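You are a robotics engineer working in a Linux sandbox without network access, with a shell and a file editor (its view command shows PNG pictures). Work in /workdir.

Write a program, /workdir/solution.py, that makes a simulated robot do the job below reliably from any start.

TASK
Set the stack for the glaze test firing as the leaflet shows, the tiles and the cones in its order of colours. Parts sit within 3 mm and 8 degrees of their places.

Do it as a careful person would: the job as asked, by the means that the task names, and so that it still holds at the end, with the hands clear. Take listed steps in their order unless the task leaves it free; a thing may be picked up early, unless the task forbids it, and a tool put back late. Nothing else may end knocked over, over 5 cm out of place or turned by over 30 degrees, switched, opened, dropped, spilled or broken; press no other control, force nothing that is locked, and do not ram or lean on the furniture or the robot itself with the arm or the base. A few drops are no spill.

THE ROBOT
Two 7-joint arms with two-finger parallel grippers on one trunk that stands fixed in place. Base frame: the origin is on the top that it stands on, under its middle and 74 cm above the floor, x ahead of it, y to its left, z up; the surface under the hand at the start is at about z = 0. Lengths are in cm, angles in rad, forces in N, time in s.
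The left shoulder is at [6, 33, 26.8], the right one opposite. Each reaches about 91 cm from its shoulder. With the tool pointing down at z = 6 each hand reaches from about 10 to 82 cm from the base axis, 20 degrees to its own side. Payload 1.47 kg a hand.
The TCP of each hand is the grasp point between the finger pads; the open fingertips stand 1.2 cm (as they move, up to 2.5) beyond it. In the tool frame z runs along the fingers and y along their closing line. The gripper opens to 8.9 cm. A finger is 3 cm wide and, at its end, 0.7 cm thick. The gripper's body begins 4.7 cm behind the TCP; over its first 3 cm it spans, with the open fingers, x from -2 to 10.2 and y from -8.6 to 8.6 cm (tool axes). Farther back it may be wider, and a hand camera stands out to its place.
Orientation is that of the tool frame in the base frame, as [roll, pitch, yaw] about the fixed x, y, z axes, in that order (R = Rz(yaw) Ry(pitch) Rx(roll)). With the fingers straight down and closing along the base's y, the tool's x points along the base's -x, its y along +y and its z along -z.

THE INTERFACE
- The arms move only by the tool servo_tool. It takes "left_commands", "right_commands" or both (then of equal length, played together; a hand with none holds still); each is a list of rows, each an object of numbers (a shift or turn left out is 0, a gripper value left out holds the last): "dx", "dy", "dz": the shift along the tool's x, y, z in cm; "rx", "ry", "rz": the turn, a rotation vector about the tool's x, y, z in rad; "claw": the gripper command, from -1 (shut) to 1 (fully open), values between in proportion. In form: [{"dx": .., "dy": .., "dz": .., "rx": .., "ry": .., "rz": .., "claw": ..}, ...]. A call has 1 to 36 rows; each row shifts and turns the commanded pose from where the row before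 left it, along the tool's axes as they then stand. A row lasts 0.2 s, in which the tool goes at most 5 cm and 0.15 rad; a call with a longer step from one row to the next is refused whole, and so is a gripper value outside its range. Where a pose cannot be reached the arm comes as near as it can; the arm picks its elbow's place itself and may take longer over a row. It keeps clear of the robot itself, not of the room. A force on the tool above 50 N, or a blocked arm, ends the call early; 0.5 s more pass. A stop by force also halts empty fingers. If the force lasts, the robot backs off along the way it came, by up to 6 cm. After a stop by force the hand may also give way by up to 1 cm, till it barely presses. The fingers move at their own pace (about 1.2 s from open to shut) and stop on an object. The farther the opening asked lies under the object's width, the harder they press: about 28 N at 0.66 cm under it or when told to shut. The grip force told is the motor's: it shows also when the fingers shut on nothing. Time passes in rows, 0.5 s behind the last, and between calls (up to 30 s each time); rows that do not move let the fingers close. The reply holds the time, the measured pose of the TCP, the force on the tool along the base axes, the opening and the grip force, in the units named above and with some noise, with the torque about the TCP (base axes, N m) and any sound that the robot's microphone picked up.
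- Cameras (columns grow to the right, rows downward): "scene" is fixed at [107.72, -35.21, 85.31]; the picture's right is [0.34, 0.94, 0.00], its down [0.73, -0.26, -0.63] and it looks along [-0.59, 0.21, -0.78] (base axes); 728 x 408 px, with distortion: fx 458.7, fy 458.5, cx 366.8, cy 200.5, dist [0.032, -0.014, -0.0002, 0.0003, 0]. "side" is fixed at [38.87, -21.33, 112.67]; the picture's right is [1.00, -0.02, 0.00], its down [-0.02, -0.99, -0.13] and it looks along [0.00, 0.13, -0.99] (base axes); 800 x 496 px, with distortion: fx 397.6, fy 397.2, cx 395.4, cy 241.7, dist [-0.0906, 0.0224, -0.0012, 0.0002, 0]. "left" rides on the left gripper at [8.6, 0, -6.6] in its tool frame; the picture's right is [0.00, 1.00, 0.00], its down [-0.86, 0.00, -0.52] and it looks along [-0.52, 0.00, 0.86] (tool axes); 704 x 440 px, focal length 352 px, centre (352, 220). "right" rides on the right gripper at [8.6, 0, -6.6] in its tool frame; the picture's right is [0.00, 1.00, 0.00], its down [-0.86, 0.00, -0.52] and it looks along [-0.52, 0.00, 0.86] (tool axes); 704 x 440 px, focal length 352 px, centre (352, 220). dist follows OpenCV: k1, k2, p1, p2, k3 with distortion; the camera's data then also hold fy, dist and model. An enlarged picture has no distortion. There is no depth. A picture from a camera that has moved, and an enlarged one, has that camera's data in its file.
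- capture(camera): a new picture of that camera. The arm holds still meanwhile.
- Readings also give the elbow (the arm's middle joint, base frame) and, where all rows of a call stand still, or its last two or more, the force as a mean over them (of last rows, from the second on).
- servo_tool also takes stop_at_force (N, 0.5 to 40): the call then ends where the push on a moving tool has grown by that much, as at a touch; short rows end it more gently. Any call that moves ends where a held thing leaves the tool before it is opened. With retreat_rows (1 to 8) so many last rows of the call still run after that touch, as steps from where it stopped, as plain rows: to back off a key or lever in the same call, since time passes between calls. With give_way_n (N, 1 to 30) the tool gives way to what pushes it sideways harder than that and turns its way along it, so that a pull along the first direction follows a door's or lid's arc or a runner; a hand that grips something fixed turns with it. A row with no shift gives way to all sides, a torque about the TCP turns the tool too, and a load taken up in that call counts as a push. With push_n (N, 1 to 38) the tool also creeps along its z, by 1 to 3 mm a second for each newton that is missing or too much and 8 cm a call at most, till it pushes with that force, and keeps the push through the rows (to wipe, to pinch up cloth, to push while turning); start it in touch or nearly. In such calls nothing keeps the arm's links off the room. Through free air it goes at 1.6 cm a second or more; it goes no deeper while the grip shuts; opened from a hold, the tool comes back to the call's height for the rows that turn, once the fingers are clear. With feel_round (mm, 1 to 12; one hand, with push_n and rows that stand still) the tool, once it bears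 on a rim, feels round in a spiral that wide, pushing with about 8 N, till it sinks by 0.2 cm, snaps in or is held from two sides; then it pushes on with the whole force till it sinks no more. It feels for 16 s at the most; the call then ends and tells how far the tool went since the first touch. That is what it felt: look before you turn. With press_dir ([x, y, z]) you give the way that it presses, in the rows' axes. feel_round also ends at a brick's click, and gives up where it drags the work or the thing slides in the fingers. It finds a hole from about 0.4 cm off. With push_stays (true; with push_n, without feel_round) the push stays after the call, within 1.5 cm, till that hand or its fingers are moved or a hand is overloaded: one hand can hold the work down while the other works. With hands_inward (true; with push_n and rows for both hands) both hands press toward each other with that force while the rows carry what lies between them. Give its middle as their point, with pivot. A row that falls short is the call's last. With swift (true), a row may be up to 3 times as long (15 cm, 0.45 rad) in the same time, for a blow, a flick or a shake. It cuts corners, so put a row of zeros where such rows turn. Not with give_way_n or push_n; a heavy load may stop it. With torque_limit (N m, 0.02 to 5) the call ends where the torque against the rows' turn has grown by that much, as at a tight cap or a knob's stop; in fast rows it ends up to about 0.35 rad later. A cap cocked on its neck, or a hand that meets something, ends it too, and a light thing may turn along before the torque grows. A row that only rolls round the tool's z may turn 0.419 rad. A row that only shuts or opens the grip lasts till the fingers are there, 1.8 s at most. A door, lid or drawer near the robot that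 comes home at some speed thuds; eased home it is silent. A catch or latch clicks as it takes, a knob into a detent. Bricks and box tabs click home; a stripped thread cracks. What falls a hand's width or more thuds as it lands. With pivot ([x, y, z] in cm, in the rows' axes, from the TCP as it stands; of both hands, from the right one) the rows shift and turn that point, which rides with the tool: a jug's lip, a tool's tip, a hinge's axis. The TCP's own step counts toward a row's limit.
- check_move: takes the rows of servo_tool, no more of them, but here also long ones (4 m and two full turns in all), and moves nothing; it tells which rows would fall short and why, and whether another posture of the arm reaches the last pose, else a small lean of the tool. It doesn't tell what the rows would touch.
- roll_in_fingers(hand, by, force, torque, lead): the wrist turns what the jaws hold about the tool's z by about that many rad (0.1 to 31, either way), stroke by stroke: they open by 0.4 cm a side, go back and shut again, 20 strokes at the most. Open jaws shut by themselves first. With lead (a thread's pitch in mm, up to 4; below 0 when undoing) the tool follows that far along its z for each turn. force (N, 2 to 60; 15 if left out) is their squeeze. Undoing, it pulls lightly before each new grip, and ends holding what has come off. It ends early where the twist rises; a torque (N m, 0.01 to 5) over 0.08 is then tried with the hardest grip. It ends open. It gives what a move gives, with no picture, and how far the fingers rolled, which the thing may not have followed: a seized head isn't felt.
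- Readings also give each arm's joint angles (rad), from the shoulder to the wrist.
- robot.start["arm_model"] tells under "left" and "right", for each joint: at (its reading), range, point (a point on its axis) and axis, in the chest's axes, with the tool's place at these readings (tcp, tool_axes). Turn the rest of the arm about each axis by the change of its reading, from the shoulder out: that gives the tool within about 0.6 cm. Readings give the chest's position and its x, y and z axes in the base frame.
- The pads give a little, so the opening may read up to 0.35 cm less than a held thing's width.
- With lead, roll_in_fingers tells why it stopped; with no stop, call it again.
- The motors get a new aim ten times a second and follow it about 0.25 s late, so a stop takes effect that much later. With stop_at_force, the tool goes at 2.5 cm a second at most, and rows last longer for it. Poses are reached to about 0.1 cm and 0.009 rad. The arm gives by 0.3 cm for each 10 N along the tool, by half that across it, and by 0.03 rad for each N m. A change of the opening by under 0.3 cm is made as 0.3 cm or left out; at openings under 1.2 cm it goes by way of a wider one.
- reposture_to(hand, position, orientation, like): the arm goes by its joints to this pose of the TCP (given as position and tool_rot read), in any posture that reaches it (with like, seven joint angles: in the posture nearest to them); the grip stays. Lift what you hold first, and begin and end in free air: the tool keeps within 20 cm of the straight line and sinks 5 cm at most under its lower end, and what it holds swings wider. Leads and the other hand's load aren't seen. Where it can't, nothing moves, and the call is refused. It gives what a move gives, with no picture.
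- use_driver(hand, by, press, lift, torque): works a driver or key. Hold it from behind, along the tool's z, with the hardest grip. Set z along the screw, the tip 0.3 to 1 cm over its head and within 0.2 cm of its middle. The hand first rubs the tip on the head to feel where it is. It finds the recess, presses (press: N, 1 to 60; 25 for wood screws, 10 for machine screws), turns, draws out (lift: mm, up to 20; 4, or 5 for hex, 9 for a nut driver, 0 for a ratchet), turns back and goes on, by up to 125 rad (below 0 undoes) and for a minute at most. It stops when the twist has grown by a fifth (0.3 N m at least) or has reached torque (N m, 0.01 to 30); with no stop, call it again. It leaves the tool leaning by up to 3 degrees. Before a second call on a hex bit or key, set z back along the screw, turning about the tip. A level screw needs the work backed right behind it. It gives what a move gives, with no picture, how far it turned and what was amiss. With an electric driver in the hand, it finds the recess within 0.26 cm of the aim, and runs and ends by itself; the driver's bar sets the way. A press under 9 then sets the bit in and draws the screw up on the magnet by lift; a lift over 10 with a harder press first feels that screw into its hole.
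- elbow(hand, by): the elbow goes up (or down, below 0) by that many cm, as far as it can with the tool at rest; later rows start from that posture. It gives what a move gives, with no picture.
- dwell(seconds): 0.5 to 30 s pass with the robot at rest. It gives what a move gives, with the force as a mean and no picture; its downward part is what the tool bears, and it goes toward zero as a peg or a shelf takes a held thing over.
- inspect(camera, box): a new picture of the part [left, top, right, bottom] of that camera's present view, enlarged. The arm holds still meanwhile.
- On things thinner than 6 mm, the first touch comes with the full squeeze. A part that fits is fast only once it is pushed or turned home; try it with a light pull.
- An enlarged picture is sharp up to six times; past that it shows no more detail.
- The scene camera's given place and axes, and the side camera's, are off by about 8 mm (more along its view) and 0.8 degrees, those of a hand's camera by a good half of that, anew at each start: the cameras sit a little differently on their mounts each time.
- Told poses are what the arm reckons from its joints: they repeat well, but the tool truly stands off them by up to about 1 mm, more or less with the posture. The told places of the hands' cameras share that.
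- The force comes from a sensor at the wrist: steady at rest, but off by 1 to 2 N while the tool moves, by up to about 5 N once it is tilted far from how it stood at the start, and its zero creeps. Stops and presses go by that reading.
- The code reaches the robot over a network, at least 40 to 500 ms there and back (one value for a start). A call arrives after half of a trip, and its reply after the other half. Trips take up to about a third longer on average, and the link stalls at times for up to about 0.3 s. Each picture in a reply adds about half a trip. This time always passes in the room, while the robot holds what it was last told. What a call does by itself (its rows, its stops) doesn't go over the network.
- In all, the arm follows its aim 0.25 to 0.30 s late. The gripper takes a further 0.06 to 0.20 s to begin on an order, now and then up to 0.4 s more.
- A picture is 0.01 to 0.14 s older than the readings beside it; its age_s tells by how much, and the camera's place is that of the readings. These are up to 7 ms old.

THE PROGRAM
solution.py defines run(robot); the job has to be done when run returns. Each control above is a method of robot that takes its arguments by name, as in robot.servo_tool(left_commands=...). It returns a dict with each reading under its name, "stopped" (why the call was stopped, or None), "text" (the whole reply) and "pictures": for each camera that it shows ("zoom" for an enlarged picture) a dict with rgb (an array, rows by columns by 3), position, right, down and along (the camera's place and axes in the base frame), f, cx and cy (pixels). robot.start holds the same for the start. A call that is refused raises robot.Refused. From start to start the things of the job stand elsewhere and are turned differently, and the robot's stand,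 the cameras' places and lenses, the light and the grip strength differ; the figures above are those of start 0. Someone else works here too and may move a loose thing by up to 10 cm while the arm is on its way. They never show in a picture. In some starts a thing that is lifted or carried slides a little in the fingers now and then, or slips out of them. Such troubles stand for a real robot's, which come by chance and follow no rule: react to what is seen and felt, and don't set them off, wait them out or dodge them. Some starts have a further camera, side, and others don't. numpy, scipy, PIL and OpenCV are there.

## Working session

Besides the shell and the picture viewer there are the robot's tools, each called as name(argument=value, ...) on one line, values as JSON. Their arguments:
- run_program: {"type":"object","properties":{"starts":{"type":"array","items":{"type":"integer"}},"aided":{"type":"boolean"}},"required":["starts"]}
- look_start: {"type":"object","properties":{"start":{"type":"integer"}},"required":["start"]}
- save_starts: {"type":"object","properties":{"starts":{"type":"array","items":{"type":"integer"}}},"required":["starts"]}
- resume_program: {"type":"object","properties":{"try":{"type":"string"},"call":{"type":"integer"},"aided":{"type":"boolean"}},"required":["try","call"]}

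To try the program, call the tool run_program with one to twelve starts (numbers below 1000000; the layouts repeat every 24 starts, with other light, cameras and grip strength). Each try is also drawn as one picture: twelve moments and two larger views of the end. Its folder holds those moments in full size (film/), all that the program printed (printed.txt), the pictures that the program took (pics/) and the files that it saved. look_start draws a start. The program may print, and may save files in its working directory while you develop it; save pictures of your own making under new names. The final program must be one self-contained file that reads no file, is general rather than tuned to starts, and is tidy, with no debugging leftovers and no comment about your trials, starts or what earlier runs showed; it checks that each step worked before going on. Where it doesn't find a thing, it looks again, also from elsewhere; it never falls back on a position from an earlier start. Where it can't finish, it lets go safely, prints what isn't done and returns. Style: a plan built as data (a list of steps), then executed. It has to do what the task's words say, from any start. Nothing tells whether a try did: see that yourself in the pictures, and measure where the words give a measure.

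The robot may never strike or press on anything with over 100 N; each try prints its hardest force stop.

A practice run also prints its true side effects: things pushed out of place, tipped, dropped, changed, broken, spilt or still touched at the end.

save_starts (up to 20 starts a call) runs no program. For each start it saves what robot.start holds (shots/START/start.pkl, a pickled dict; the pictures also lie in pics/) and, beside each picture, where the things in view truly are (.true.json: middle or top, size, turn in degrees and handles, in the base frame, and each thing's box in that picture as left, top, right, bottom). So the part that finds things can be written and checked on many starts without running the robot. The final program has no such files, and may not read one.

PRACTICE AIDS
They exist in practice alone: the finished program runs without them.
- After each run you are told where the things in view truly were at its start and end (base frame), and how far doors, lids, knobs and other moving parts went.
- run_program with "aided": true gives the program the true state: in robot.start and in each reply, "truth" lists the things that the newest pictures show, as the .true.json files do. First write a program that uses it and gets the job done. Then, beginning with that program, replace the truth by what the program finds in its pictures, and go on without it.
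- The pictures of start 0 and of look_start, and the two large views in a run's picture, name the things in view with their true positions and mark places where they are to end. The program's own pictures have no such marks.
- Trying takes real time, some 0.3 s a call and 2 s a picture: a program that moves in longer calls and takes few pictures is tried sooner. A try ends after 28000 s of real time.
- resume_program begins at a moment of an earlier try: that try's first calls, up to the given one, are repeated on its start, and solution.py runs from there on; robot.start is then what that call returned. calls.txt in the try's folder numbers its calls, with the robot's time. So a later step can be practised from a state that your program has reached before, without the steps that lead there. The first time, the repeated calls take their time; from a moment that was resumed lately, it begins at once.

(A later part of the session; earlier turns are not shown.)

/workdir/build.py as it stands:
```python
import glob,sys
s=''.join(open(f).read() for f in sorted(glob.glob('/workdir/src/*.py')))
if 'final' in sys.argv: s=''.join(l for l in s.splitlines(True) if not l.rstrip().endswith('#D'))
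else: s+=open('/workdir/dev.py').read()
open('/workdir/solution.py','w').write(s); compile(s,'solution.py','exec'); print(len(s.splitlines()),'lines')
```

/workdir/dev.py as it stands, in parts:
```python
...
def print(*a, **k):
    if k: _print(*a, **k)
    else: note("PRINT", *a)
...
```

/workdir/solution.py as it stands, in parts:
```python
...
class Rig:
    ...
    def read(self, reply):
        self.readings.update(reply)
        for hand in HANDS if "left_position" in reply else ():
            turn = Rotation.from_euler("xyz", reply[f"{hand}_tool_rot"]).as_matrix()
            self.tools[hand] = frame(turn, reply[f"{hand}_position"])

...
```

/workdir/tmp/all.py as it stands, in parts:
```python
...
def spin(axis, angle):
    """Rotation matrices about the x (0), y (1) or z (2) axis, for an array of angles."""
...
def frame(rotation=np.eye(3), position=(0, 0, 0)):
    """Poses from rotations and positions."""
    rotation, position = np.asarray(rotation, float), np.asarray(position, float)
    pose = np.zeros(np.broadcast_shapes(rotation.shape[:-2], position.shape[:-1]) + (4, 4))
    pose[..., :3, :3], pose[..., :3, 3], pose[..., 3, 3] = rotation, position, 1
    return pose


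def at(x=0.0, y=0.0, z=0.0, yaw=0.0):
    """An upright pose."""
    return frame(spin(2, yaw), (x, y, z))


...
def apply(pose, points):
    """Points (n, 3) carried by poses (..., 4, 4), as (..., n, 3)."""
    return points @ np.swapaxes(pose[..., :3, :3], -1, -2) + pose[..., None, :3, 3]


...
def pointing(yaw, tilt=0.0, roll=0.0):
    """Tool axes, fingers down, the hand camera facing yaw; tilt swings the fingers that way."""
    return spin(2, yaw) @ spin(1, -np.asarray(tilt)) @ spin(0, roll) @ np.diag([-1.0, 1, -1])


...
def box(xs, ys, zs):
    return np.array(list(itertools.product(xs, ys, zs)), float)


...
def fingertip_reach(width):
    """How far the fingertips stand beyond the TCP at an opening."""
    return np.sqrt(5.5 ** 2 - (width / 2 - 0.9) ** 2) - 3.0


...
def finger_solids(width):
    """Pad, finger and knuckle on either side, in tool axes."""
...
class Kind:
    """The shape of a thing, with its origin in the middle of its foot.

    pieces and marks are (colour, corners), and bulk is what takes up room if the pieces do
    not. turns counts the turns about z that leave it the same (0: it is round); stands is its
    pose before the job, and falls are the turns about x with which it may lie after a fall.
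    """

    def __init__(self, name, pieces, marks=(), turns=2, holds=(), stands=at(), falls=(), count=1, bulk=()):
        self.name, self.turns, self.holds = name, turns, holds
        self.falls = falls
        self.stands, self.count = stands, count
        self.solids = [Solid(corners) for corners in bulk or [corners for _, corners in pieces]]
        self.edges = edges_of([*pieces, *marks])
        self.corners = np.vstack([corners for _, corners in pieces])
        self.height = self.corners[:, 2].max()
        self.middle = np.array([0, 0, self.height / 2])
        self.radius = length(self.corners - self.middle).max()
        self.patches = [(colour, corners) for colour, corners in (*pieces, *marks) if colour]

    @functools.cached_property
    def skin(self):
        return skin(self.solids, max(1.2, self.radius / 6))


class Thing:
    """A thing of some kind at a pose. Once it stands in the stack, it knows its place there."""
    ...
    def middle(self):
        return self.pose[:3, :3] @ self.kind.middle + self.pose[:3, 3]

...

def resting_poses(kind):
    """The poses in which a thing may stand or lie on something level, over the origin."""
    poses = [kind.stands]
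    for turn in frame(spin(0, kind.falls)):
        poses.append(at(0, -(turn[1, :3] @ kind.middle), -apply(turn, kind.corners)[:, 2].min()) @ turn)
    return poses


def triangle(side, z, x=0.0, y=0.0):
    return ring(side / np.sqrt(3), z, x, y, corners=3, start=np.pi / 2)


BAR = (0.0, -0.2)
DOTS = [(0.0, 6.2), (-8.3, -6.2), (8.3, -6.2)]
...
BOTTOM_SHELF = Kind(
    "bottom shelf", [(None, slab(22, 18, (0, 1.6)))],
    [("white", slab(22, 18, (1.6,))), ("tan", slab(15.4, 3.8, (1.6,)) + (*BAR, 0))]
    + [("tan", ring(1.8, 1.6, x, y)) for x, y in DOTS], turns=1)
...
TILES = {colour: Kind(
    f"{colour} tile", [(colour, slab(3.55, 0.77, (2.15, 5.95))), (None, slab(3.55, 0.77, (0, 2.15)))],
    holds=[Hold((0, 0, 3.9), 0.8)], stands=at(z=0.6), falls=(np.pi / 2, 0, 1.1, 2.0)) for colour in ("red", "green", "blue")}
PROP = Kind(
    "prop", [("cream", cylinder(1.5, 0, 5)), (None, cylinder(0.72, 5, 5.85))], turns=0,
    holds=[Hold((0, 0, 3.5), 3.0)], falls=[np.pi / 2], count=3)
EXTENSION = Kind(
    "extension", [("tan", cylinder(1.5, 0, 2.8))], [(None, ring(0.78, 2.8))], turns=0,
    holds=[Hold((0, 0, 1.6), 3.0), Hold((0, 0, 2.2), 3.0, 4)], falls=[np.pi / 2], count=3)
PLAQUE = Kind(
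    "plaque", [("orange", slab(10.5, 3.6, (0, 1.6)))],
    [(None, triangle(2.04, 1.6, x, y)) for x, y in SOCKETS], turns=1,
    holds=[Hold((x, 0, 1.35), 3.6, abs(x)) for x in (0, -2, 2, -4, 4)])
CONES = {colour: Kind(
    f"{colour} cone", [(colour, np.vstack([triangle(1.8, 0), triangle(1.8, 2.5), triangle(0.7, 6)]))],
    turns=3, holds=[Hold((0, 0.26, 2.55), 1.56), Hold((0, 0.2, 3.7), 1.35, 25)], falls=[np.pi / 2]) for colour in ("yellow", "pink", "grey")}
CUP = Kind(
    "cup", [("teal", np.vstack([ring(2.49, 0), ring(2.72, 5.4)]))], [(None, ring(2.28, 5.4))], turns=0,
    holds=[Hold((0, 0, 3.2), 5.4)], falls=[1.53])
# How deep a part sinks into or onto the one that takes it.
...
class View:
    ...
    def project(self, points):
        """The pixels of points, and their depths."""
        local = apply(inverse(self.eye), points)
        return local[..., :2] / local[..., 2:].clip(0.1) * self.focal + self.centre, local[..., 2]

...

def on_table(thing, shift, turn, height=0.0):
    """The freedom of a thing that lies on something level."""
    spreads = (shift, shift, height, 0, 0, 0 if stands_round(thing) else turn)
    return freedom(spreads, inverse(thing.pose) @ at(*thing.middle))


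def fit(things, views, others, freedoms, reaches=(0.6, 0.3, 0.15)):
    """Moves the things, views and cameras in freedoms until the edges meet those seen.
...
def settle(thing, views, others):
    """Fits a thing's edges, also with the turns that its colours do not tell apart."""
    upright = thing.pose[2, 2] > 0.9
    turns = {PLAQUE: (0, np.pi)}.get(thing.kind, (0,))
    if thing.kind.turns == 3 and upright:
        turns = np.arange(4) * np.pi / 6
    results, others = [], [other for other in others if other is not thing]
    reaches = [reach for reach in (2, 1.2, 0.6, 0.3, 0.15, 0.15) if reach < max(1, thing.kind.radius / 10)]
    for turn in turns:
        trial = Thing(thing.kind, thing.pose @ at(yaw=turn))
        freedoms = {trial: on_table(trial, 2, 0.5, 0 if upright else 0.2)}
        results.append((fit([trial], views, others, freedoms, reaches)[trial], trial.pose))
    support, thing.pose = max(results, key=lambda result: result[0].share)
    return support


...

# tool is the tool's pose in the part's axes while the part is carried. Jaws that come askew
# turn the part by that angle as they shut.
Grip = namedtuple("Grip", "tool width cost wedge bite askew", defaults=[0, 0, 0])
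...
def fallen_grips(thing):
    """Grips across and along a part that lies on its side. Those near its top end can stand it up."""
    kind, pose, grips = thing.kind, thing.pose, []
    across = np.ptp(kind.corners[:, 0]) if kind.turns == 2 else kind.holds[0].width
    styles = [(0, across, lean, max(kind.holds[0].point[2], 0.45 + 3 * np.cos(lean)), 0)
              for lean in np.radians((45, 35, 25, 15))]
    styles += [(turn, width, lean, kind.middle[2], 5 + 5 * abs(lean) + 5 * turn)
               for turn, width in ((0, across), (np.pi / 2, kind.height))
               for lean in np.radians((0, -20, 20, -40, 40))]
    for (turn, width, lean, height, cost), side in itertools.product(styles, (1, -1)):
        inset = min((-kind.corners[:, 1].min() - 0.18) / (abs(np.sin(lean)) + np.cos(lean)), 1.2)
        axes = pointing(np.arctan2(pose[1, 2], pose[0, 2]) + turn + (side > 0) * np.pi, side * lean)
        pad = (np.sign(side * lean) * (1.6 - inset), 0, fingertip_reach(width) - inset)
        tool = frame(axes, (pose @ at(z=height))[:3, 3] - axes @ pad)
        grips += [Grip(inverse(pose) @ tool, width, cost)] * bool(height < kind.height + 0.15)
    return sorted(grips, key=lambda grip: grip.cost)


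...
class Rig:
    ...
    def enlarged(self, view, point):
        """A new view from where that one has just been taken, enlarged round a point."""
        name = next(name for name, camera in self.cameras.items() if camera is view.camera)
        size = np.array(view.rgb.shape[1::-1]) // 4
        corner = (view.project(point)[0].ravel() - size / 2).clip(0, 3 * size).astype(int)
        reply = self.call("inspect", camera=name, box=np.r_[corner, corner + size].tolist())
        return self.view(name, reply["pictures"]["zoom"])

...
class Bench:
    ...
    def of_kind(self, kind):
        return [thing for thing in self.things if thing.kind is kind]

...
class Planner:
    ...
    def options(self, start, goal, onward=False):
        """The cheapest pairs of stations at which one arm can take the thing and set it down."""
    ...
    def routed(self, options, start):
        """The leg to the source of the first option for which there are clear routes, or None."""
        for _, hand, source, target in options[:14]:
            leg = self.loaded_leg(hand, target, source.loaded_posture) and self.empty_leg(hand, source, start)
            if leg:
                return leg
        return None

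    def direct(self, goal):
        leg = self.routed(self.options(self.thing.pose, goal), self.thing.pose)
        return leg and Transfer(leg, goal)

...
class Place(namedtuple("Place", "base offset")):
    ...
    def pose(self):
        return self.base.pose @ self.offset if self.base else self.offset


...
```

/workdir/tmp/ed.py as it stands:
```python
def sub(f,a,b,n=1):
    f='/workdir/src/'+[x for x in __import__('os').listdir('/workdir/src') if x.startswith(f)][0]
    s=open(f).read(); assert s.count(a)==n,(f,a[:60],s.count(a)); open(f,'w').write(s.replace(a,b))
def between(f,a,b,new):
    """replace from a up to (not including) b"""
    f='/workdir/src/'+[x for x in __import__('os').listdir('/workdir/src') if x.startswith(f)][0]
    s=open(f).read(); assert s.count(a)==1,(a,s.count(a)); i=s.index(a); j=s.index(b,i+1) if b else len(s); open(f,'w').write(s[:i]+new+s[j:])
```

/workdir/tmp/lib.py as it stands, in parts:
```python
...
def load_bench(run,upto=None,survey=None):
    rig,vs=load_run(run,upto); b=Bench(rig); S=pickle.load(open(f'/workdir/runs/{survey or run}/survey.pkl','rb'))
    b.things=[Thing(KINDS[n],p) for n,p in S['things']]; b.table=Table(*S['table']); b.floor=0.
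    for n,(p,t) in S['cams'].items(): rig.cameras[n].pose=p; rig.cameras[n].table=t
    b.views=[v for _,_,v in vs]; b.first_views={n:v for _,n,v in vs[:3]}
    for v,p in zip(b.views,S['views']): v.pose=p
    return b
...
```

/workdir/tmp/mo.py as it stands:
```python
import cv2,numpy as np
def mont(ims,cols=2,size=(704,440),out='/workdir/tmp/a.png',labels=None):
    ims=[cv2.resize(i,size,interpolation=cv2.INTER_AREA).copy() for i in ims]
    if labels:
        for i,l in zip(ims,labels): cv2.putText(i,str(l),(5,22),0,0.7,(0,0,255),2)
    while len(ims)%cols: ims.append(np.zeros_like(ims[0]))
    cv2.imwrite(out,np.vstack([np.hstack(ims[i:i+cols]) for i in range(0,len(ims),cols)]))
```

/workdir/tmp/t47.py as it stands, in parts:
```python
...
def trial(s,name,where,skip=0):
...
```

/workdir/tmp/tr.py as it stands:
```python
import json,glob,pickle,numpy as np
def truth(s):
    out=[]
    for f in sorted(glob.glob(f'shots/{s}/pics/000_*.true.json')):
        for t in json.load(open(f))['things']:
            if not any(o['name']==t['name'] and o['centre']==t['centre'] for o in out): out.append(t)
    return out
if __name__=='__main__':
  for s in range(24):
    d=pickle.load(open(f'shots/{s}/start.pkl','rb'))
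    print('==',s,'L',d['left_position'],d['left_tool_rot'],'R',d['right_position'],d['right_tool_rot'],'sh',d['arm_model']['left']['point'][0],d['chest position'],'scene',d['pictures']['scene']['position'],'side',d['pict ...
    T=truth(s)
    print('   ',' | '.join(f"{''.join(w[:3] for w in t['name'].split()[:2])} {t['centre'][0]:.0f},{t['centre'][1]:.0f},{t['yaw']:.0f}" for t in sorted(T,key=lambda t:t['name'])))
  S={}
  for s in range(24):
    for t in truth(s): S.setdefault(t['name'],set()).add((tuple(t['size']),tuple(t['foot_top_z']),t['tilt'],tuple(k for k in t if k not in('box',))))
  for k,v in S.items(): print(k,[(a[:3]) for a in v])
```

```bash
cd /workdir/tmp && cat > e1_.py <<'E'
from ed import *
sub('45','''def on_table(thing, shift, turn, height=0.0):''','''def on_table(thing, shift, turn):''')
sub('45','(shift, shift, height, 0, 0,','(shift, shift, 0, 0, 0,')
sub('45','''    upright = thing.pose[2, 2] > 0.9
    turns = {PLAQUE: (0, np.pi)}.get(thing.kind, (0,))
    if thing.kind.turns == 3 and upright:''','''    turns = {PLAQUE: (0, np.pi)}.get(thing.kind, (0,))
    if thing.kind.turns == 3 and thing.pose[2, 2] > 0.9:''')
sub('45','''        freedoms = {trial: on_table(trial, 2, 0.5, 0 if upright else 0.2)}
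        results.append((fit([trial], views, others, freedoms, reaches)[trial], trial.pose))
''','''        support = fit([trial], views, others, {trial: on_table(trial, 2, 0.5)}, reaches)[trial]
        results.append((support, trial.pose))
''')
between('30','def resting_poses','def triangle','''def resting_poses(kind):
    """The poses in which a thing may stand or lie on something level, over the origin."""
    poses = [kind.stands]
    for fall in kind.falls:
        turn = frame(spin(*fall))
        poses.append(at(*-turn[:2, :3] @ kind.middle, -apply(turn, kind.corners)[:, 2].min()) @ turn)
    return poses


''')
sub('30','falls are the turns about x with which it may lie after a fall.','falls are the turns (axis, angle) with which it may lie after a fall.')
sub('30','falls=(np.pi / 2, 0, 1.1, 2.0)','falls=[FLAT, (0, 0), (0, 1.1), (0, 2.0), (1, np.pi / 2)]')
sub('30','falls=[np.pi / 2]','falls=[FLAT]',3)
sub('30','falls=[1.53]','falls=[(0, 1.53)]')
sub('30','''BAR = (0.0, -0.2)''','''FLAT = (0, np.pi / 2)
BAR = (0.0, -0.2)''')
sub('55','''    across = np.ptp(kind.corners[:, 0]) if kind.turns == 2 else kind.holds[0].width
''','''    heading = np.arctan2(pose[1, 2], pose[0, 2])
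    side = np.array([-np.sin(heading), np.cos(heading), 0]) @ pose[:3, :3]
    across = 1.45 if kind.turns == 3 else np.ptp(kind.corners @ side)
    depth = (kind.corners @ np.cross(side, (0, 0, -1))).max()
''')
sub('55','''    for (turn, width, lean, height, cost), side in itertools.product(styles, (1, -1)):
        inset = min((-kind.corners[:, 1].min() - 0.18) / (abs(np.sin(lean)) + np.cos(lean)), 1.2)
        axes = pointing(np.arctan2(pose[1, 2], pose[0, 2]) + turn + (side > 0) * np.pi, side * lean)
        pad = (np.sign(side * lean) * (1.6 - inset), 0, fingertip_reach(width) - inset)
''','''    for (turn, width, lean, height, cost), way in itertools.product(styles, (1, -1)):
        inset = min((depth - 0.18) / (abs(np.sin(lean)) + np.cos(lean)), 0.9)
        axes = pointing(heading + turn + (way > 0) * np.pi, way * lean)
        pad = (np.sign(way * lean) * (1.6 - inset), 0, fingertip_reach(width) - inset)
''')
sub('75','''        leg = self.routed(self.options(self.thing.pose, goal), self.thing.pose)
''','''        options = [option for option in self.options(self.thing.pose, goal) if not option.source.grip.askew]
        leg = self.routed(options, self.thing.pose)
''')
sub('55','''Jaws that come askew
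# turn the part by that angle as they shut.''','''Jaws that come askew
# turn the part by up to that angle as they shut, so it has to be set down and taken anew.''')
E
python e1_.py; grep -n "Jaws that come" -A1 ../src/55*; cat > t50.py <<'E'
from lib import *
for kind in (PROP,EXTENSION,TILES['red'],CONES['pink'],CUP):
    for P in resting_poses(kind)[1:]:
        if P[2,2]>.9: continue
        P=at(1,2,0,.7)@P; G=fallen_grips(Thing(kind,P))
        print(kind.name,Thing(kind,P).middle.round(1),len(G),round(G[0].width,2),[round(min(apply(P@g.tool,s.corners)[:,2].min() for s in finger_solids(round(g.width,1))),2) for g in G[:12:2]])
b=load_bench('019_start22',33); v=b.views[-1]
class R:
    class Refused(Exception): pass
    def inspect(s,camera,box):
        print(camera,box,[type(x) for x in box]); T=v.told
        return {'pictures':{'zoom':dict(rgb=cv2.resize(v.rgb[box[1]:box[3],box[0]:box[2]],None,fx=4,fy=4),position=T[:3,3],right=T[:3,0],down=T[:3,1],along=T[:3,2],f=1408,cx=(352-box[0])*4,cy=(220-box[1])*4)}}
b.rig.robot=R(); p=b.of_kind(BOTTOM_SHELF)[0].middle; z=b.rig.enlarged(v,p); print(z.project(p))
E
python t50.py
```

```text
10:# tool is the tool's pose in the part's axes while the part is carried. Jaws that come askew
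11-# turn the part by up to that angle as they shut, so it has to be set down and taken anew.
prop [1.  2.  1.5] 28 3.0 [0.23, 0.25, 0.3, 0.4, 0.6, 0.35]
extension [1.  2.  1.5] 24 3.0 [0.23, 0.25, 0.6, 0.35, 0.35, 0.23]
red tile [1.  2.  0.4] 28 3.55 [0.18, 0.18, 0.18, 0.18, 0.18, 0.18]
red tile [1.  2.  1.7] 28 3.55 [1.91, 1.91, 1.91, 1.91, 1.49, 1.49]
red tile [1.  2.  1.6] 28 3.55 [1.0, 1.0, 1.0, 1.0, 1.39, 1.39]
red tile [1.  2.  1.8] 28 0.77 [0.5, 0.52, 0.58, 0.67, 0.87, 0.62]
pink cone [1.  2.  0.5] 28 1.45 [-0.34, -0.34, -0.34, -0.34, -0.34, -0.34]
cup [1.  2.  2.6] 28 5.44 [1.35, 1.37, 1.43, 1.53, 1.7, 1.45]
right [385, 160, 561, 270] [<class 'int'>, <class 'int'>, <class 'int'>, <class 'int'>]
(array([[353.327, 224.   ]]), array([25.329]))
```

```bash
cd /workdir/tmp && cat > e1_.py <<'E'
from ed import *
sub('55','np.cross(side, (0, 0, -1))','np.cross(side, (0, 0, 1))')
E
python e1_.py; python t50.py | grep cone; cd ..; sed -i 's/^SALT, TRAVEL, WEIGHT = .*/SALT, TRAVEL, WEIGHT = 0, 0.25, {"shelf": 0.7, "prop": 0.6, "extension": 0.5, "tile": 1.2, "cone": 1.2, "cup": 1.5}/' dev.py; python build.py; python -c "
exec(open('solution.py').read().replace('open(\"log.txt\", \"w\", buffering=1)','None'))"
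```

```text
pink cone [1.  2.  0.5] 28 1.45 [0.18, 0.18, 0.18, 0.18, 0.18, 0.18]
2649 lines
```

run_program(starts=[25,26,28,29,30,31,38,39,33,41], aided=true)

```text
start 25: the program ran to its end; ended at 1055 s after 505 calls; force stops 0; side effects: none; picture: runs/022_start25/film.png
truly, at the start (base frame, cm): marked bottom shelf middle [33.0, 1.2, 0.8], turned -97.0 degrees; spigot prop middle [15.3, 20.2, 3.0], turned -176.0 degrees; spigot prop middle [54.9, 33.6, 3.0], turned -92.0 degrees; prop extension middle [18.8, 3.7, 1.4], turned 166.0 degrees; spigot prop middle [29.1, 17.9, 3.0], turned 103.0 degrees; prop extension middle [22.7, 19.4, 1.4], turned 139.0 degrees; slotted tile setter middle [35.6, 41.4, 1.0], turned 18.0 degrees; blue trial tile middle [44.4, 24.2, 3.6], turned -88.0 degrees; green trial tile middle [44.6, 18.4, 3.6], turned -88.0 degrees; red trial tile middle [44.2, 30.0, 3.6], turned -88.0 degrees; thin top shelf middle [39.2, -28.0, 3.3], turned -91.0 degrees; cone plaque middle [14.2, -17.1, 0.8], turned -138.0 degrees; yellow witness cone middle [37.6, -45.2, 3.0], turned 66.0 degrees; pink witness cone middle [22.6, -23.7, 3.0], turned -78.0 degrees; grey witness cone middle [17.3, -34.5, 3.0], turned 94.0 degrees; trial cup middle [25.2, 27.3, 2.7], turned 119.0 degrees
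truly, at the end (base frame, cm): marked bottom shelf middle [33.0, 1.2, 0.8], turned -97.0 degrees; spigot prop middle [28.0, 10.2, 4.6], turned -15.0 degrees; prop extension middle [8.2, 41.0, 1.4], turned 42.0 degrees; spigot prop middle [25.8, -6.3, 4.6], turned 110.0 degrees; prop extension middle [39.2, 0.4, 8.0], turned 173.0 degrees; spigot prop middle [39.2, 0.4, 4.6], turned 100.0 degrees; prop extension middle [28.1, 10.2, 8.0], turned 118.0 degrees; slotted tile setter middle [32.9, 1.3, 2.6], turned 82.0 degrees; blue trial tile middle [33.6, 6.2, 5.2], turned -97.0 degrees; green trial tile middle [32.9, 1.3, 5.2], turned -98.0 degrees; red trial tile middle [32.3, -3.5, 5.2], turned -98.0 degrees; thin top shelf middle [39.2, -28.0, 3.3], turned -91.0 degrees; cone plaque middle [14.2, -17.1, 0.8], turned -138.0 degrees; yellow witness cone middle [37.6, -45.2, 3.0], turned 66.0 degrees; pink witness cone middle [22.6, -23.7, 3.0], turned -78.0 degrees; grey witness cone middle [17.3, -34.5, 3.0], turned 94.0 degrees
<run_path>.Stuck: the extension 3 could not be set
sim 1054 real 1989 cpu 171 calls 505

start 26: the program ran to its end; ended at 1652 s after 971 calls; force stops 0; side effects: none; picture: runs/022_start26/film.png
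truly, at the start (base frame, cm): marked bottom shelf middle [26.9, 2.2, 0.8], turned -6.0 degrees; spigot prop middle [13.6, 22.5, 3.0], turned -160.0 degrees; prop extension middle [43.6, -4.2, 1.4], turned 50.0 degrees; spigot prop middle [53.4, 39.5, 3.0], turned -112.0 degrees; prop extension middle [13.7, 42.6, 1.4], turned -83.0 degrees; spigot prop middle [35.2, 36.0, 3.0], turned 149.0 degrees; prop extension middle [9.1, 12.8, 1.4], turned 74.0 degrees; slotted tile setter middle [35.1, 23.1, 1.0], turned -87.0 degrees; blue trial tile middle [43.5, 21.4, 3.6], turned -88.0 degrees; green trial tile middle [43.7, 15.6, 3.6], turned -88.0 degrees; red trial tile middle [43.3, 27.2, 3.6], turned -88.0 degrees; thin top shelf middle [37.0, -27.3, 3.3], turned -94.0 degrees; cone plaque middle [20.9, -15.0, 0.8], turned -47.0 degrees; yellow witness cone middle [6.6, -21.8, 3.0], turned -157.0 degrees; pink witness cone middle [29.9, -44.4, 3.0], turned -29.0 degrees; grey witness cone middle [17.0, -35.6, 3.0], turned 90.0 degrees
truly, at the end (base frame, cm): marked bottom shelf middle [26.9, 2.2, 0.8], turned -6.0 degrees; spigot prop middle [27.5, 8.4, 4.6], turned -98.0 degrees; prop extension middle [17.9, -3.0, 8.0], turned 58.0 degrees; spigot prop middle [34.5, -4.8, 4.6], turned 167.0 degrees; prop extension middle [34.5, -4.8, 8.0], turned -44.0 degrees; spigot prop middle [17.9, -3.0, 4.6], turned 158.0 degrees; prop extension middle [27.5, 8.4, 8.0], turned 83.0 degrees; slotted tile setter middle [26.8, 2.0, 2.6], turned -6.0 degrees; blue trial tile middle [21.9, 2.5, 5.2], turned -5.0 degrees; green trial tile middle [43.6, 16.3, 3.4], turned -88.0 degrees; red trial tile middle [31.7, 1.5, 5.2], turned 175.0 degrees; thin top shelf middle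 [27.0, 2.2, 9.9], turned -6.0 degrees; cone plaque middle [24.7, -1.1, 11.1], turned -7.0 degrees; yellow witness cone middle [42.9, -47.7, 0.4], turned 46.0 degrees; pink witness cone middle [24.9, -1.6, 13.9], turned -127.0 degrees; grey witness cone middle [27.7, -1.9, 13.9], turned 114.0 degrees
sim 1652 real 3485 cpu 222 calls 970

start 28: the program ran to its end; ended at 1117 s after 628 calls; force stops 0; side effects: none; picture: runs/022_start28/film.png
truly, at the start (base frame, cm): marked bottom shelf middle [29.7, -18.4, 0.8], turned -92.0 degrees; spigot prop middle [15.1, -13.9, 3.0], turned 110.0 degrees; prop extension middle [43.1, -29.4, 1.4], turned 49.0 degrees; spigot prop middle [9.6, -6.5, 3.0], turned -91.0 degrees; prop extension middle [43.7, 23.1, 1.4], turned -54.0 degrees; spigot prop middle [58.7, 9.3, 3.0], turned 84.0 degrees; prop extension middle [36.9, 21.1, 1.4], turned 165.0 degrees; slotted tile setter middle [31.2, 5.6, 1.0], turned -129.0 degrees; blue trial tile middle [44.7, 9.4, 3.6], turned -96.0 degrees; green trial tile middle [44.2, 3.7, 3.6], turned -96.0 degrees; red trial tile middle [45.3, 15.2, 3.6], turned -96.0 degrees; thin top shelf middle [37.4, -46.1, 3.3], turned -102.0 degrees; cone plaque middle [20.3, -38.4, 0.8], turned -53.0 degrees; yellow witness cone middle [35.9, -62.5, 3.0], turned -22.0 degrees; pink witness cone middle [10.3, -18.8, 3.0], turned 50.0 degrees; grey witness cone middle [10.7, -58.2, 3.0], turned 150.0 degrees
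truly, at the end (base frame, cm): marked bottom shelf middle [29.7, -18.4, 0.8], turned -92.0 degrees; spigot prop middle [35.9, -18.8, 4.6], turned 137.0 degrees; prop extension middle [35.9, -18.8, 8.0], turned 75.0 degrees; spigot prop middle [23.9, -9.9, 4.6], turned -79.0 degrees; prop extension middle [23.2, -26.5, 8.0], turned 47.0 degrees; spigot prop middle [23.3, -26.4, 4.6], turned -70.0 degrees; prop extension middle [23.9, -9.9, 8.0], turned 118.0 degrees; slotted tile setter middle [29.6, -18.4, 2.6], turned -93.0 degrees; blue trial tile middle [29.8, -13.6, 5.2], turned -92.0 degrees; green trial tile middle [29.6, -18.5, 5.2], turned -93.0 degrees; red trial tile middle [29.4, -23.4, 5.2], turned -93.0 degrees; thin top shelf middle [29.8, -18.5, 9.9], turned -92.0 degrees; cone plaque middle [26.2, -16.5, 11.1], turned -92.0 degrees; yellow witness cone middle [25.9, -13.1, 13.9], turned 28.0 degrees; pink witness cone middle [15.5, -16.8, 0.4], turned -68.0 degrees; grey witness cone middle [26.0, -19.7, 13.9], turned -91.0 degrees
sim 1117 real 2226 cpu 137 calls 628

start 29: the program ran to its end; ended at 659 s after 390 calls; force stops 0; side effects: none; picture: runs/022_start29/film.png
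truly, at the start (base frame, cm): marked bottom shelf middle [31.1, 0.7, 0.8], turned -89.0 degrees; spigot prop middle [11.8, 23.0, 3.0], turned 37.0 degrees; prop extension middle [5.8, -7.7, 1.4], turned -150.0 degrees; spigot prop middle [36.1, 42.8, 3.0], turned -74.0 degrees; prop extension middle [25.6, 30.5, 1.4], turned -38.0 degrees; spigot prop middle [20.9, 40.8, 3.0], turned -154.0 degrees; prop extension middle [61.6, 26.1, 1.4], turned 149.0 degrees; slotted tile setter middle [30.5, 18.7, 1.0], turned 167.0 degrees; blue trial tile middle [43.4, 26.1, 3.6], turned -95.0 degrees; green trial tile middle [42.9, 20.3, 3.6], turned -95.0 degrees; red trial tile middle [44.0, 31.9, 3.6], turned -95.0 degrees; thin top shelf middle [39.1, -29.0, 3.3], turned -88.0 degrees; cone plaque middle [22.2, -20.4, 0.8], turned 101.0 degrees; yellow witness cone middle [15.4, -13.8, 3.0], turned 115.0 degrees; pink witness cone middle [43.6, -15.8, 3.0], turned 150.0 degrees; grey witness cone middle [20.9, -48.6, 3.0], turned 52.0 degrees
truly, at the end (base frame, cm): marked bottom shelf middle [31.1, 0.7, 0.8], turned -89.0 degrees; spigot prop middle [37.4, 0.9, 4.6], turned 127.0 degrees; prop extension middle [14.3, -14.8, 1.4], turned -148.0 degrees; spigot prop middle [25.1, -7.7, 4.6], turned -179.0 degrees; prop extension middle [37.5, 0.9, 8.0], turned -1.0 degrees; spigot prop middle [24.9, 8.9, 4.6], turned 2.0 degrees; prop extension middle [61.6, 26.1, 1.4], turned 149.0 degrees; slotted tile setter middle [31.0, 0.6, 2.6], turned -90.0 degrees; blue trial tile middle [31.0, 5.5, 5.2], turned -90.0 degrees; green trial tile middle [31.0, 0.7, 5.2], turned 90.0 degrees; red trial tile middle [31.0, -4.3, 5.2], turned -90.0 degrees; thin top shelf middle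 [39.1, -29.0, 3.3], turned -88.0 degrees; cone plaque middle [22.2, -20.4, 0.8], turned 101.0 degrees; yellow witness cone middle [17.1, -15.0, 3.0], turned -144.0 degrees; pink witness cone middle [43.6, -15.8, 3.0], turned 150.0 degrees; grey witness cone middle [20.9, -48.6, 3.0], turned 52.0 degrees
<run_path>.Stuck: the extension 2 could not be set
sim 659 real 1436 cpu 128 calls 384

start 30: the program ran to its end; ended at 703 s after 368 calls; force stops 0; side effects: ks top is still touched; picture: runs/022_start30/film.png
truly, at the start (base frame, cm): marked bottom shelf middle [32.1, -0.6, 0.8], turned -89.0 degrees; spigot prop middle [45.2, 7.0, 3.0], turned -172.0 degrees; prop extension middle [33.5, 37.2, 1.4], turned -53.0 degrees; spigot prop middle [55.8, 23.8, 3.0], turned -97.0 degrees; prop extension middle [6.5, 23.4, 1.4], turned 137.0 degrees; spigot prop middle [12.4, 4.3, 3.0], turned 55.0 degrees; prop extension middle [20.2, 32.4, 1.4], turned 177.0 degrees; slotted tile setter middle [27.9, 25.8, 1.0], turned -85.0 degrees; blue trial tile middle [43.9, 24.1, 3.6], turned -89.0 degrees; green trial tile middle [44.0, 18.3, 3.6], turned -89.0 degrees; red trial tile middle [43.8, 29.9, 3.6], turned -89.0 degrees; thin top shelf middle [36.1, -29.6, 3.3], turned -93.0 degrees; cone plaque middle [21.1, -20.6, 0.8], turned -118.0 degrees; yellow witness cone middle [12.1, -3.3, 3.0], turned 176.0 degrees; pink witness cone middle [18.3, 3.3, 3.0], turned 135.0 degrees; grey witness cone middle [33.3, -48.3, 3.0], turned 111.0 degrees
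truly, at the end (base frame, cm): marked bottom shelf middle [32.1, -0.6, 0.8], turned -89.0 degrees; spigot prop middle [38.3, -0.5, 4.6], turned 174.0 degrees; prop extension middle [26.0, -9.0, 8.0], turned -6.0 degrees; spigot prop middle [26.0, -9.0, 4.6], turned 175.0 degrees; prop extension middle [25.9, 7.5, 8.0], turned -132.0 degrees; spigot prop middle [25.9, 7.5, 4.6], turned 56.0 degrees; prop extension middle [38.3, -0.5, 8.0], turned -106.0 degrees; slotted tile setter middle [31.8, -0.6, 2.6], turned -89.0 degrees; blue trial tile middle [31.7, 4.3, 5.2], turned -89.0 degrees; green trial tile middle [31.8, -0.7, 5.2], turned -89.0 degrees; red trial tile middle [31.8, -5.6, 5.2], turned -89.0 degrees; thin top shelf middle [36.5, -31.4, 13.1], turned -89.0 degrees; cone plaque middle [21.1, -20.6, 0.8], turned -118.0 degrees; yellow witness cone middle [12.1, -3.3, 3.0], turned 176.0 degrees; pink witness cone middle [18.3, 3.3, 3.0], turned 135.0 degrees; grey witness cone middle [33.3, -48.3, 3.0], turned 111.0 degrees
<run_path>.Stuck: the top shelf could not be set
sim 703 real 1758 cpu 361 calls 368

start 31: the program ran to its end; ended at 694 s after 354 calls; force stops 0; side effects: ks top is still touched; picture: runs/022_start31/film.png
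truly, at the start (base frame, cm): marked bottom shelf middle [24.3, 9.4, 0.8], turned 1.0 degrees; spigot prop middle [25.6, 24.6, 3.0], turned 12.0 degrees; prop extension middle [48.8, -3.2, 1.4], turned 90.0 degrees; spigot prop middle [48.8, 49.8, 3.0], turned 111.0 degrees; prop extension middle [24.7, 47.9, 1.4], turned -177.0 degrees; spigot prop middle [25.9, 34.7, 3.0], turned 89.0 degrees; prop extension middle [7.7, 22.4, 1.4], turned -35.0 degrees; slotted tile setter middle [36.5, 36.2, 1.0], turned 86.0 degrees; blue trial tile middle [44.4, 23.3, 3.6], turned -90.0 degrees; green trial tile middle [44.5, 17.5, 3.6], turned -90.0 degrees; red trial tile middle [44.4, 29.1, 3.6], turned -90.0 degrees; thin top shelf middle [38.7, -23.7, 3.3], turned -93.0 degrees; cone plaque middle [31.0, -42.5, 0.8], turned -87.0 degrees; yellow witness cone middle [31.8, -5.3, 3.0], turned 88.0 degrees; pink witness cone middle [27.4, -10.1, 3.0], turned 167.0 degrees; grey witness cone middle [7.4, -5.9, 3.0], turned -79.0 degrees
truly, at the end (base frame, cm): marked bottom shelf middle [24.3, 9.4, 0.8], turned 1.0 degrees; spigot prop middle [24.2, 15.6, 4.6], turned 14.0 degrees; prop extension middle [16.2, 3.1, 8.0], turned 121.0 degrees; spigot prop middle [32.6, 3.4, 4.6], turned 53.0 degrees; prop extension middle [32.6, 3.4, 8.0], turned -161.0 degrees; spigot prop middle [16.2, 3.1, 4.6], turned 105.0 degrees; prop extension middle [24.2, 15.6, 8.0], turned -62.0 degrees; slotted tile setter middle [24.4, 9.3, 2.6], turned 1.0 degrees; blue trial tile middle [19.5, 9.2, 5.2], turned 1.0 degrees; green trial tile middle [24.4, 9.3, 5.2], turned -179.0 degrees; red trial tile middle [29.3, 9.3, 5.2], turned 1.0 degrees; thin top shelf middle [38.7, -23.0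, 13.0], turned -94.0 degrees; cone plaque middle [31.0, -42.5, 0.8], turned -87.0 degrees; yellow witness cone middle [31.8, -5.3, 3.0], turned 88.0 degrees; pink witness cone middle [27.4, -10.1, 3.0], turned 167.0 degrees; grey witness cone middle [7.4, -5.9, 3.0], turned -79.0 degrees
<run_path>.Stuck: the top shelf could not be set
sim 694 real 1734 cpu 326 calls 354

start 38: the program ran to its end; ended at 1213 s after 713 calls; force stops 0; side effects: none; picture: runs/022_start38/film.png
truly, at the start (base frame, cm): marked bottom shelf middle [57.7, -7.7, 0.8], turned -77.0 degrees; spigot prop middle [41.4, -11.3, 3.0], turned 109.0 degrees; prop extension middle [51.5, 15.6, 1.4], turned -152.0 degrees; spigot prop middle [30.1, 6.2, 3.0], turned 90.0 degrees; prop extension middle [35.2, 22.1, 1.4], turned -67.0 degrees; spigot prop middle [21.3, -9.7, 3.0], turned -119.0 degrees; prop extension middle [26.9, -0.6, 1.4], turned 74.0 degrees; slotted tile setter middle [19.7, 22.7, 1.0], turned 106.0 degrees; blue trial tile middle [35.5, 14.5, 3.6], turned 0.0 degrees; green trial tile middle [41.3, 14.5, 3.6], turned 0.0 degrees; red trial tile middle [29.7, 14.5, 3.6], turned 0.0 degrees; thin top shelf middle [88.9, 7.9, 3.3], turned -5.0 degrees; cone plaque middle [61.3, 16.0, 0.8], turned 143.0 degrees; yellow witness cone middle [86.1, -19.4, 3.0], turned 56.0 degrees; pink witness cone middle [71.3, -21.2, 3.0], turned -90.0 degrees; grey witness cone middle [72.3, 5.4, 3.0], turned -118.0 degrees
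truly, at the end (base frame, cm): marked bottom shelf middle [57.7, -7.7, 0.8], turned -77.0 degrees; spigot prop middle [63.9, -6.4, 4.6], turned 122.0 degrees; prop extension middle [64.0, -6.4, 8.0], turned -154.0 degrees; spigot prop middle [49.9, -0.9, 4.6], turned 73.0 degrees; prop extension middle [53.5, -17.3, 8.0], turned -145.0 degrees; spigot prop middle [53.5, -17.2, 4.6], turned -123.0 degrees; prop extension middle [49.9, -0.9, 8.0], turned 42.0 degrees; slotted tile setter middle [57.4, -7.7, 2.6], turned 103.0 degrees; blue trial tile middle [56.4, -2.9, 5.2], turned -77.0 degrees; green trial tile middle [57.5, -7.8, 5.2], turned -77.0 degrees; red trial tile middle [58.5, -12.6, 5.2], turned -77.0 degrees; thin top shelf middle [57.8, -7.6, 9.9], turned -77.0 degrees; cone plaque middle [53.1, -6.8, 11.1], turned -71.0 degrees; yellow witness cone middle [51.5, -4.5, 14.1], turned -68.0 degrees; pink witness cone middle [53.2, -6.8, 13.9], turned -71.0 degrees; grey witness cone middle [53.9, -10.1, 13.9], turned 169.0 degrees
sim 1213 real 2431 cpu 174 calls 711

start 39: the program ran to its end; ended at 385 s after 205 calls; force stops 0; side effects: none; picture: runs/022_start39/film.png
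truly, at the start (base frame, cm): marked bottom shelf middle [33.8, 1.4, 0.8], turned 178.0 degrees; spigot prop middle [24.1, 16.0, 3.0], turned 129.0 degrees; prop extension middle [32.9, 48.7, 1.4], turned -155.0 degrees; spigot prop middle [30.7, 29.8, 3.0], turned 96.0 degrees; prop extension middle [15.5, 9.1, 1.4], turned -113.0 degrees; spigot prop middle [23.8, 30.9, 3.0], turned 85.0 degrees; prop extension middle [56.0, 19.7, 1.4], turned -158.0 degrees; slotted tile setter middle [37.6, 25.9, 1.0], turned -84.0 degrees; blue trial tile middle [45.7, 22.4, 3.6], turned -95.0 degrees; green trial tile middle [45.3, 16.6, 3.6], turned -95.0 degrees; red trial tile middle [46.2, 28.1, 3.6], turned -95.0 degrees; thin top shelf middle [35.3, -22.5, 3.3], turned -93.0 degrees; cone plaque middle [5.9, -14.3, 0.8], turned 128.0 degrees; yellow witness cone middle [16.1, -39.1, 3.0], turned 69.0 degrees; pink witness cone middle [18.1, -24.5, 3.0], turned -123.0 degrees; grey witness cone middle [24.4, -46.4, 3.0], turned -92.0 degrees
truly, at the end (base frame, cm): marked bottom shelf middle [33.8, 1.4, 0.8], turned 178.0 degrees; spigot prop middle [33.6, -4.7, 4.6], turned 128.0 degrees; prop extension middle [32.9, 48.7, 1.4], turned -155.0 degrees; spigot prop middle [30.7, 29.8, 3.0], turned 96.0 degrees; prop extension middle [15.5, 9.1, 1.4], turned -113.0 degrees; spigot prop middle [23.8, 30.9, 3.0], turned 85.0 degrees; prop extension middle [56.0, 19.7, 1.4], turned -158.0 degrees; slotted tile setter middle [33.8, 1.6, 2.6], turned 178.0 degrees; blue trial tile middle [38.7, 1.4, 5.2], turned 178.0 degrees; green trial tile middle [41.9, 6.9, 3.4], turned -132.0 degrees; red trial tile middle [28.9, 1.7, 5.2], turned -2.0 degrees; thin top shelf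 middle [35.3, -22.5, 3.3], turned -93.0 degrees; cone plaque middle [5.9, -14.3, 0.8], turned 128.0 degrees; yellow witness cone middle [16.1, -39.1, 3.0], turned 69.0 degrees; pink witness cone middle [18.1, -24.5, 3.0], turned -123.0 degrees; grey witness cone middle [24.4, -46.4, 3.0], turned -92.0 degrees
<run_path>.Stuck: the prop 2 could not be set
sim 385 real 1029 cpu 259 calls 205

start 33: the program ran to its end; ended at 991 s after 556 calls; force stops 0; side effects: ks cone grey is still touched; picture: runs/022_start33/film.png
truly, at the start (base frame, cm): marked bottom shelf middle [57.7, 3.7, 0.8], turned 0.0 degrees; spigot prop middle [20.3, 5.3, 3.0], turned 29.0 degrees; prop extension middle [36.1, 29.0, 1.4], turned -68.0 degrees; spigot prop middle [34.0, -20.7, 3.0], turned 168.0 degrees; prop extension middle [49.0, -15.0, 1.4], turned -140.0 degrees; spigot prop middle [24.1, -4.6, 3.0], turned -41.0 degrees; prop extension middle [53.4, -24.0, 1.4], turned 101.0 degrees; slotted tile setter middle [35.8, -1.7, 1.0], turned -18.0 degrees; blue trial tile middle [31.1, 15.8, 3.6], turned 3.0 degrees; green trial tile middle [36.9, 16.1, 3.6], turned 3.0 degrees; red trial tile middle [25.3, 15.5, 3.6], turned 3.0 degrees; thin top shelf middle [84.4, 8.2, 3.3], turned -5.0 degrees; cone plaque middle [81.2, -15.3, 0.8], turned 114.0 degrees; yellow witness cone middle [79.4, -6.3, 3.0], turned 28.0 degrees; pink witness cone middle [61.5, -19.0, 3.0], turned 2.0 degrees; grey witness cone middle [74.2, -14.3, 3.0], turned -32.0 degrees
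truly, at the end (base frame, cm): marked bottom shelf middle [57.7, 3.7, 0.8], turned 0.0 degrees; spigot prop middle [66.0, -2.5, 4.6], turned -19.0 degrees; prop extension middle [66.0, -2.5, 8.0], turned -128.0 degrees; spigot prop middle [49.4, -2.4, 4.6], turned -177.0 degrees; prop extension middle [57.8, 9.8, 8.0], turned -112.0 degrees; spigot prop middle [57.7, 9.9, 4.6], turned -87.0 degrees; prop extension middle [49.4, -2.4, 8.0], turned 130.0 degrees; slotted tile setter middle [57.6, 3.5, 2.6], turned 0.0 degrees; blue trial tile middle [52.7, 3.5, 5.2], turned 0.0 degrees; green trial tile middle [57.6, 3.5, 5.2], turned 0.0 degrees; red trial tile middle [62.6, 3.5, 5.2], turned -180.0 degrees; thin top shelf middle [57.8, 3.7, 9.9], turned 0.0 degrees; cone plaque middle [55.7, 0.1, 11.1], turned 0.0 degrees; yellow witness cone middle [81.7, -3.0, 0.4], turned -34.0 degrees; pink witness cone middle [61.5, -19.0, 3.0], turned 2.0 degrees; grey witness cone middle [29.7, -4.4, 3.4], turned -162.0 degrees
<run_path>.Stuck: the yellow cone could not be set
sim 991 real 1944 cpu 152 calls 554

start 41: the program ran to its end; ended at 1420 s after 720 calls; force stops 0; side effects: none; picture: runs/022_start41/film.png
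truly, at the start (base frame, cm): marked bottom shelf middle [34.2, -3.4, 0.8], turned -175.0 degrees; spigot prop middle [15.6, -14.0, 3.0], turned -15.0 degrees; prop extension middle [51.3, 35.6, 1.4], turned 160.0 degrees; spigot prop middle [20.1, 19.7, 3.0], turned -105.0 degrees; prop extension middle [19.4, 11.5, 1.4], turned -112.0 degrees; spigot prop middle [26.6, 40.5, 3.0], turned -160.0 degrees; prop extension middle [31.3, 29.8, 1.4], turned 91.0 degrees; slotted tile setter middle [38.1, 20.3, 1.0], turned -77.0 degrees; blue trial tile middle [46.3, 17.9, 3.6], turned -86.0 degrees; green trial tile middle [46.7, 12.1, 3.6], turned -86.0 degrees; red trial tile middle [45.9, 23.7, 3.6], turned -86.0 degrees; thin top shelf middle [37.5, -31.5, 3.3], turned -90.0 degrees; cone plaque middle [32.8, -52.3, 0.8], turned -156.0 degrees; yellow witness cone middle [4.8, -17.1, 3.0], turned 105.0 degrees; pink witness cone middle [32.7, -16.6, 3.0], turned 106.0 degrees; grey witness cone middle [22.4, -21.5, 3.0], turned -174.0 degrees
truly, at the end (base frame, cm): marked bottom shelf middle [34.2, -3.4, 0.8], turned -175.0 degrees; spigot prop middle [34.8, -9.5, 4.6], turned -54.0 degrees; prop extension middle [25.2, 1.9, 8.0], turned 121.0 degrees; spigot prop middle [41.9, 3.6, 4.6], turned -55.0 degrees; prop extension middle [34.8, -9.5, 8.0], turned -126.0 degrees; spigot prop middle [25.2, 1.9, 4.6], turned -124.0 degrees; prop extension middle [41.9, 3.5, 8.0], turned 66.0 degrees; slotted tile setter middle [34.2, -3.2, 2.6], turned -174.0 degrees; blue trial tile middle [39.1, -2.8, 5.2], turned -175.0 degrees; green trial tile middle [34.2, -3.2, 5.2], turned 6.0 degrees; red trial tile middle [29.3, -3.7, 5.2], turned -174.0 degrees; thin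 top shelf middle [34.2, -3.4, 9.9], turned 5.0 degrees; cone plaque middle [35.8, 0.3, 11.1], turned -175.0 degrees; yellow witness cone middle [41.8, -48.7, 0.4], turned -72.0 degrees; pink witness cone middle [35.8, 0.3, 13.9], turned -175.0 degrees; grey witness cone middle [32.5, 0.0, 13.9], turned -175.0 degrees
sim 1420 real 2632 cpu 175 calls 719
```

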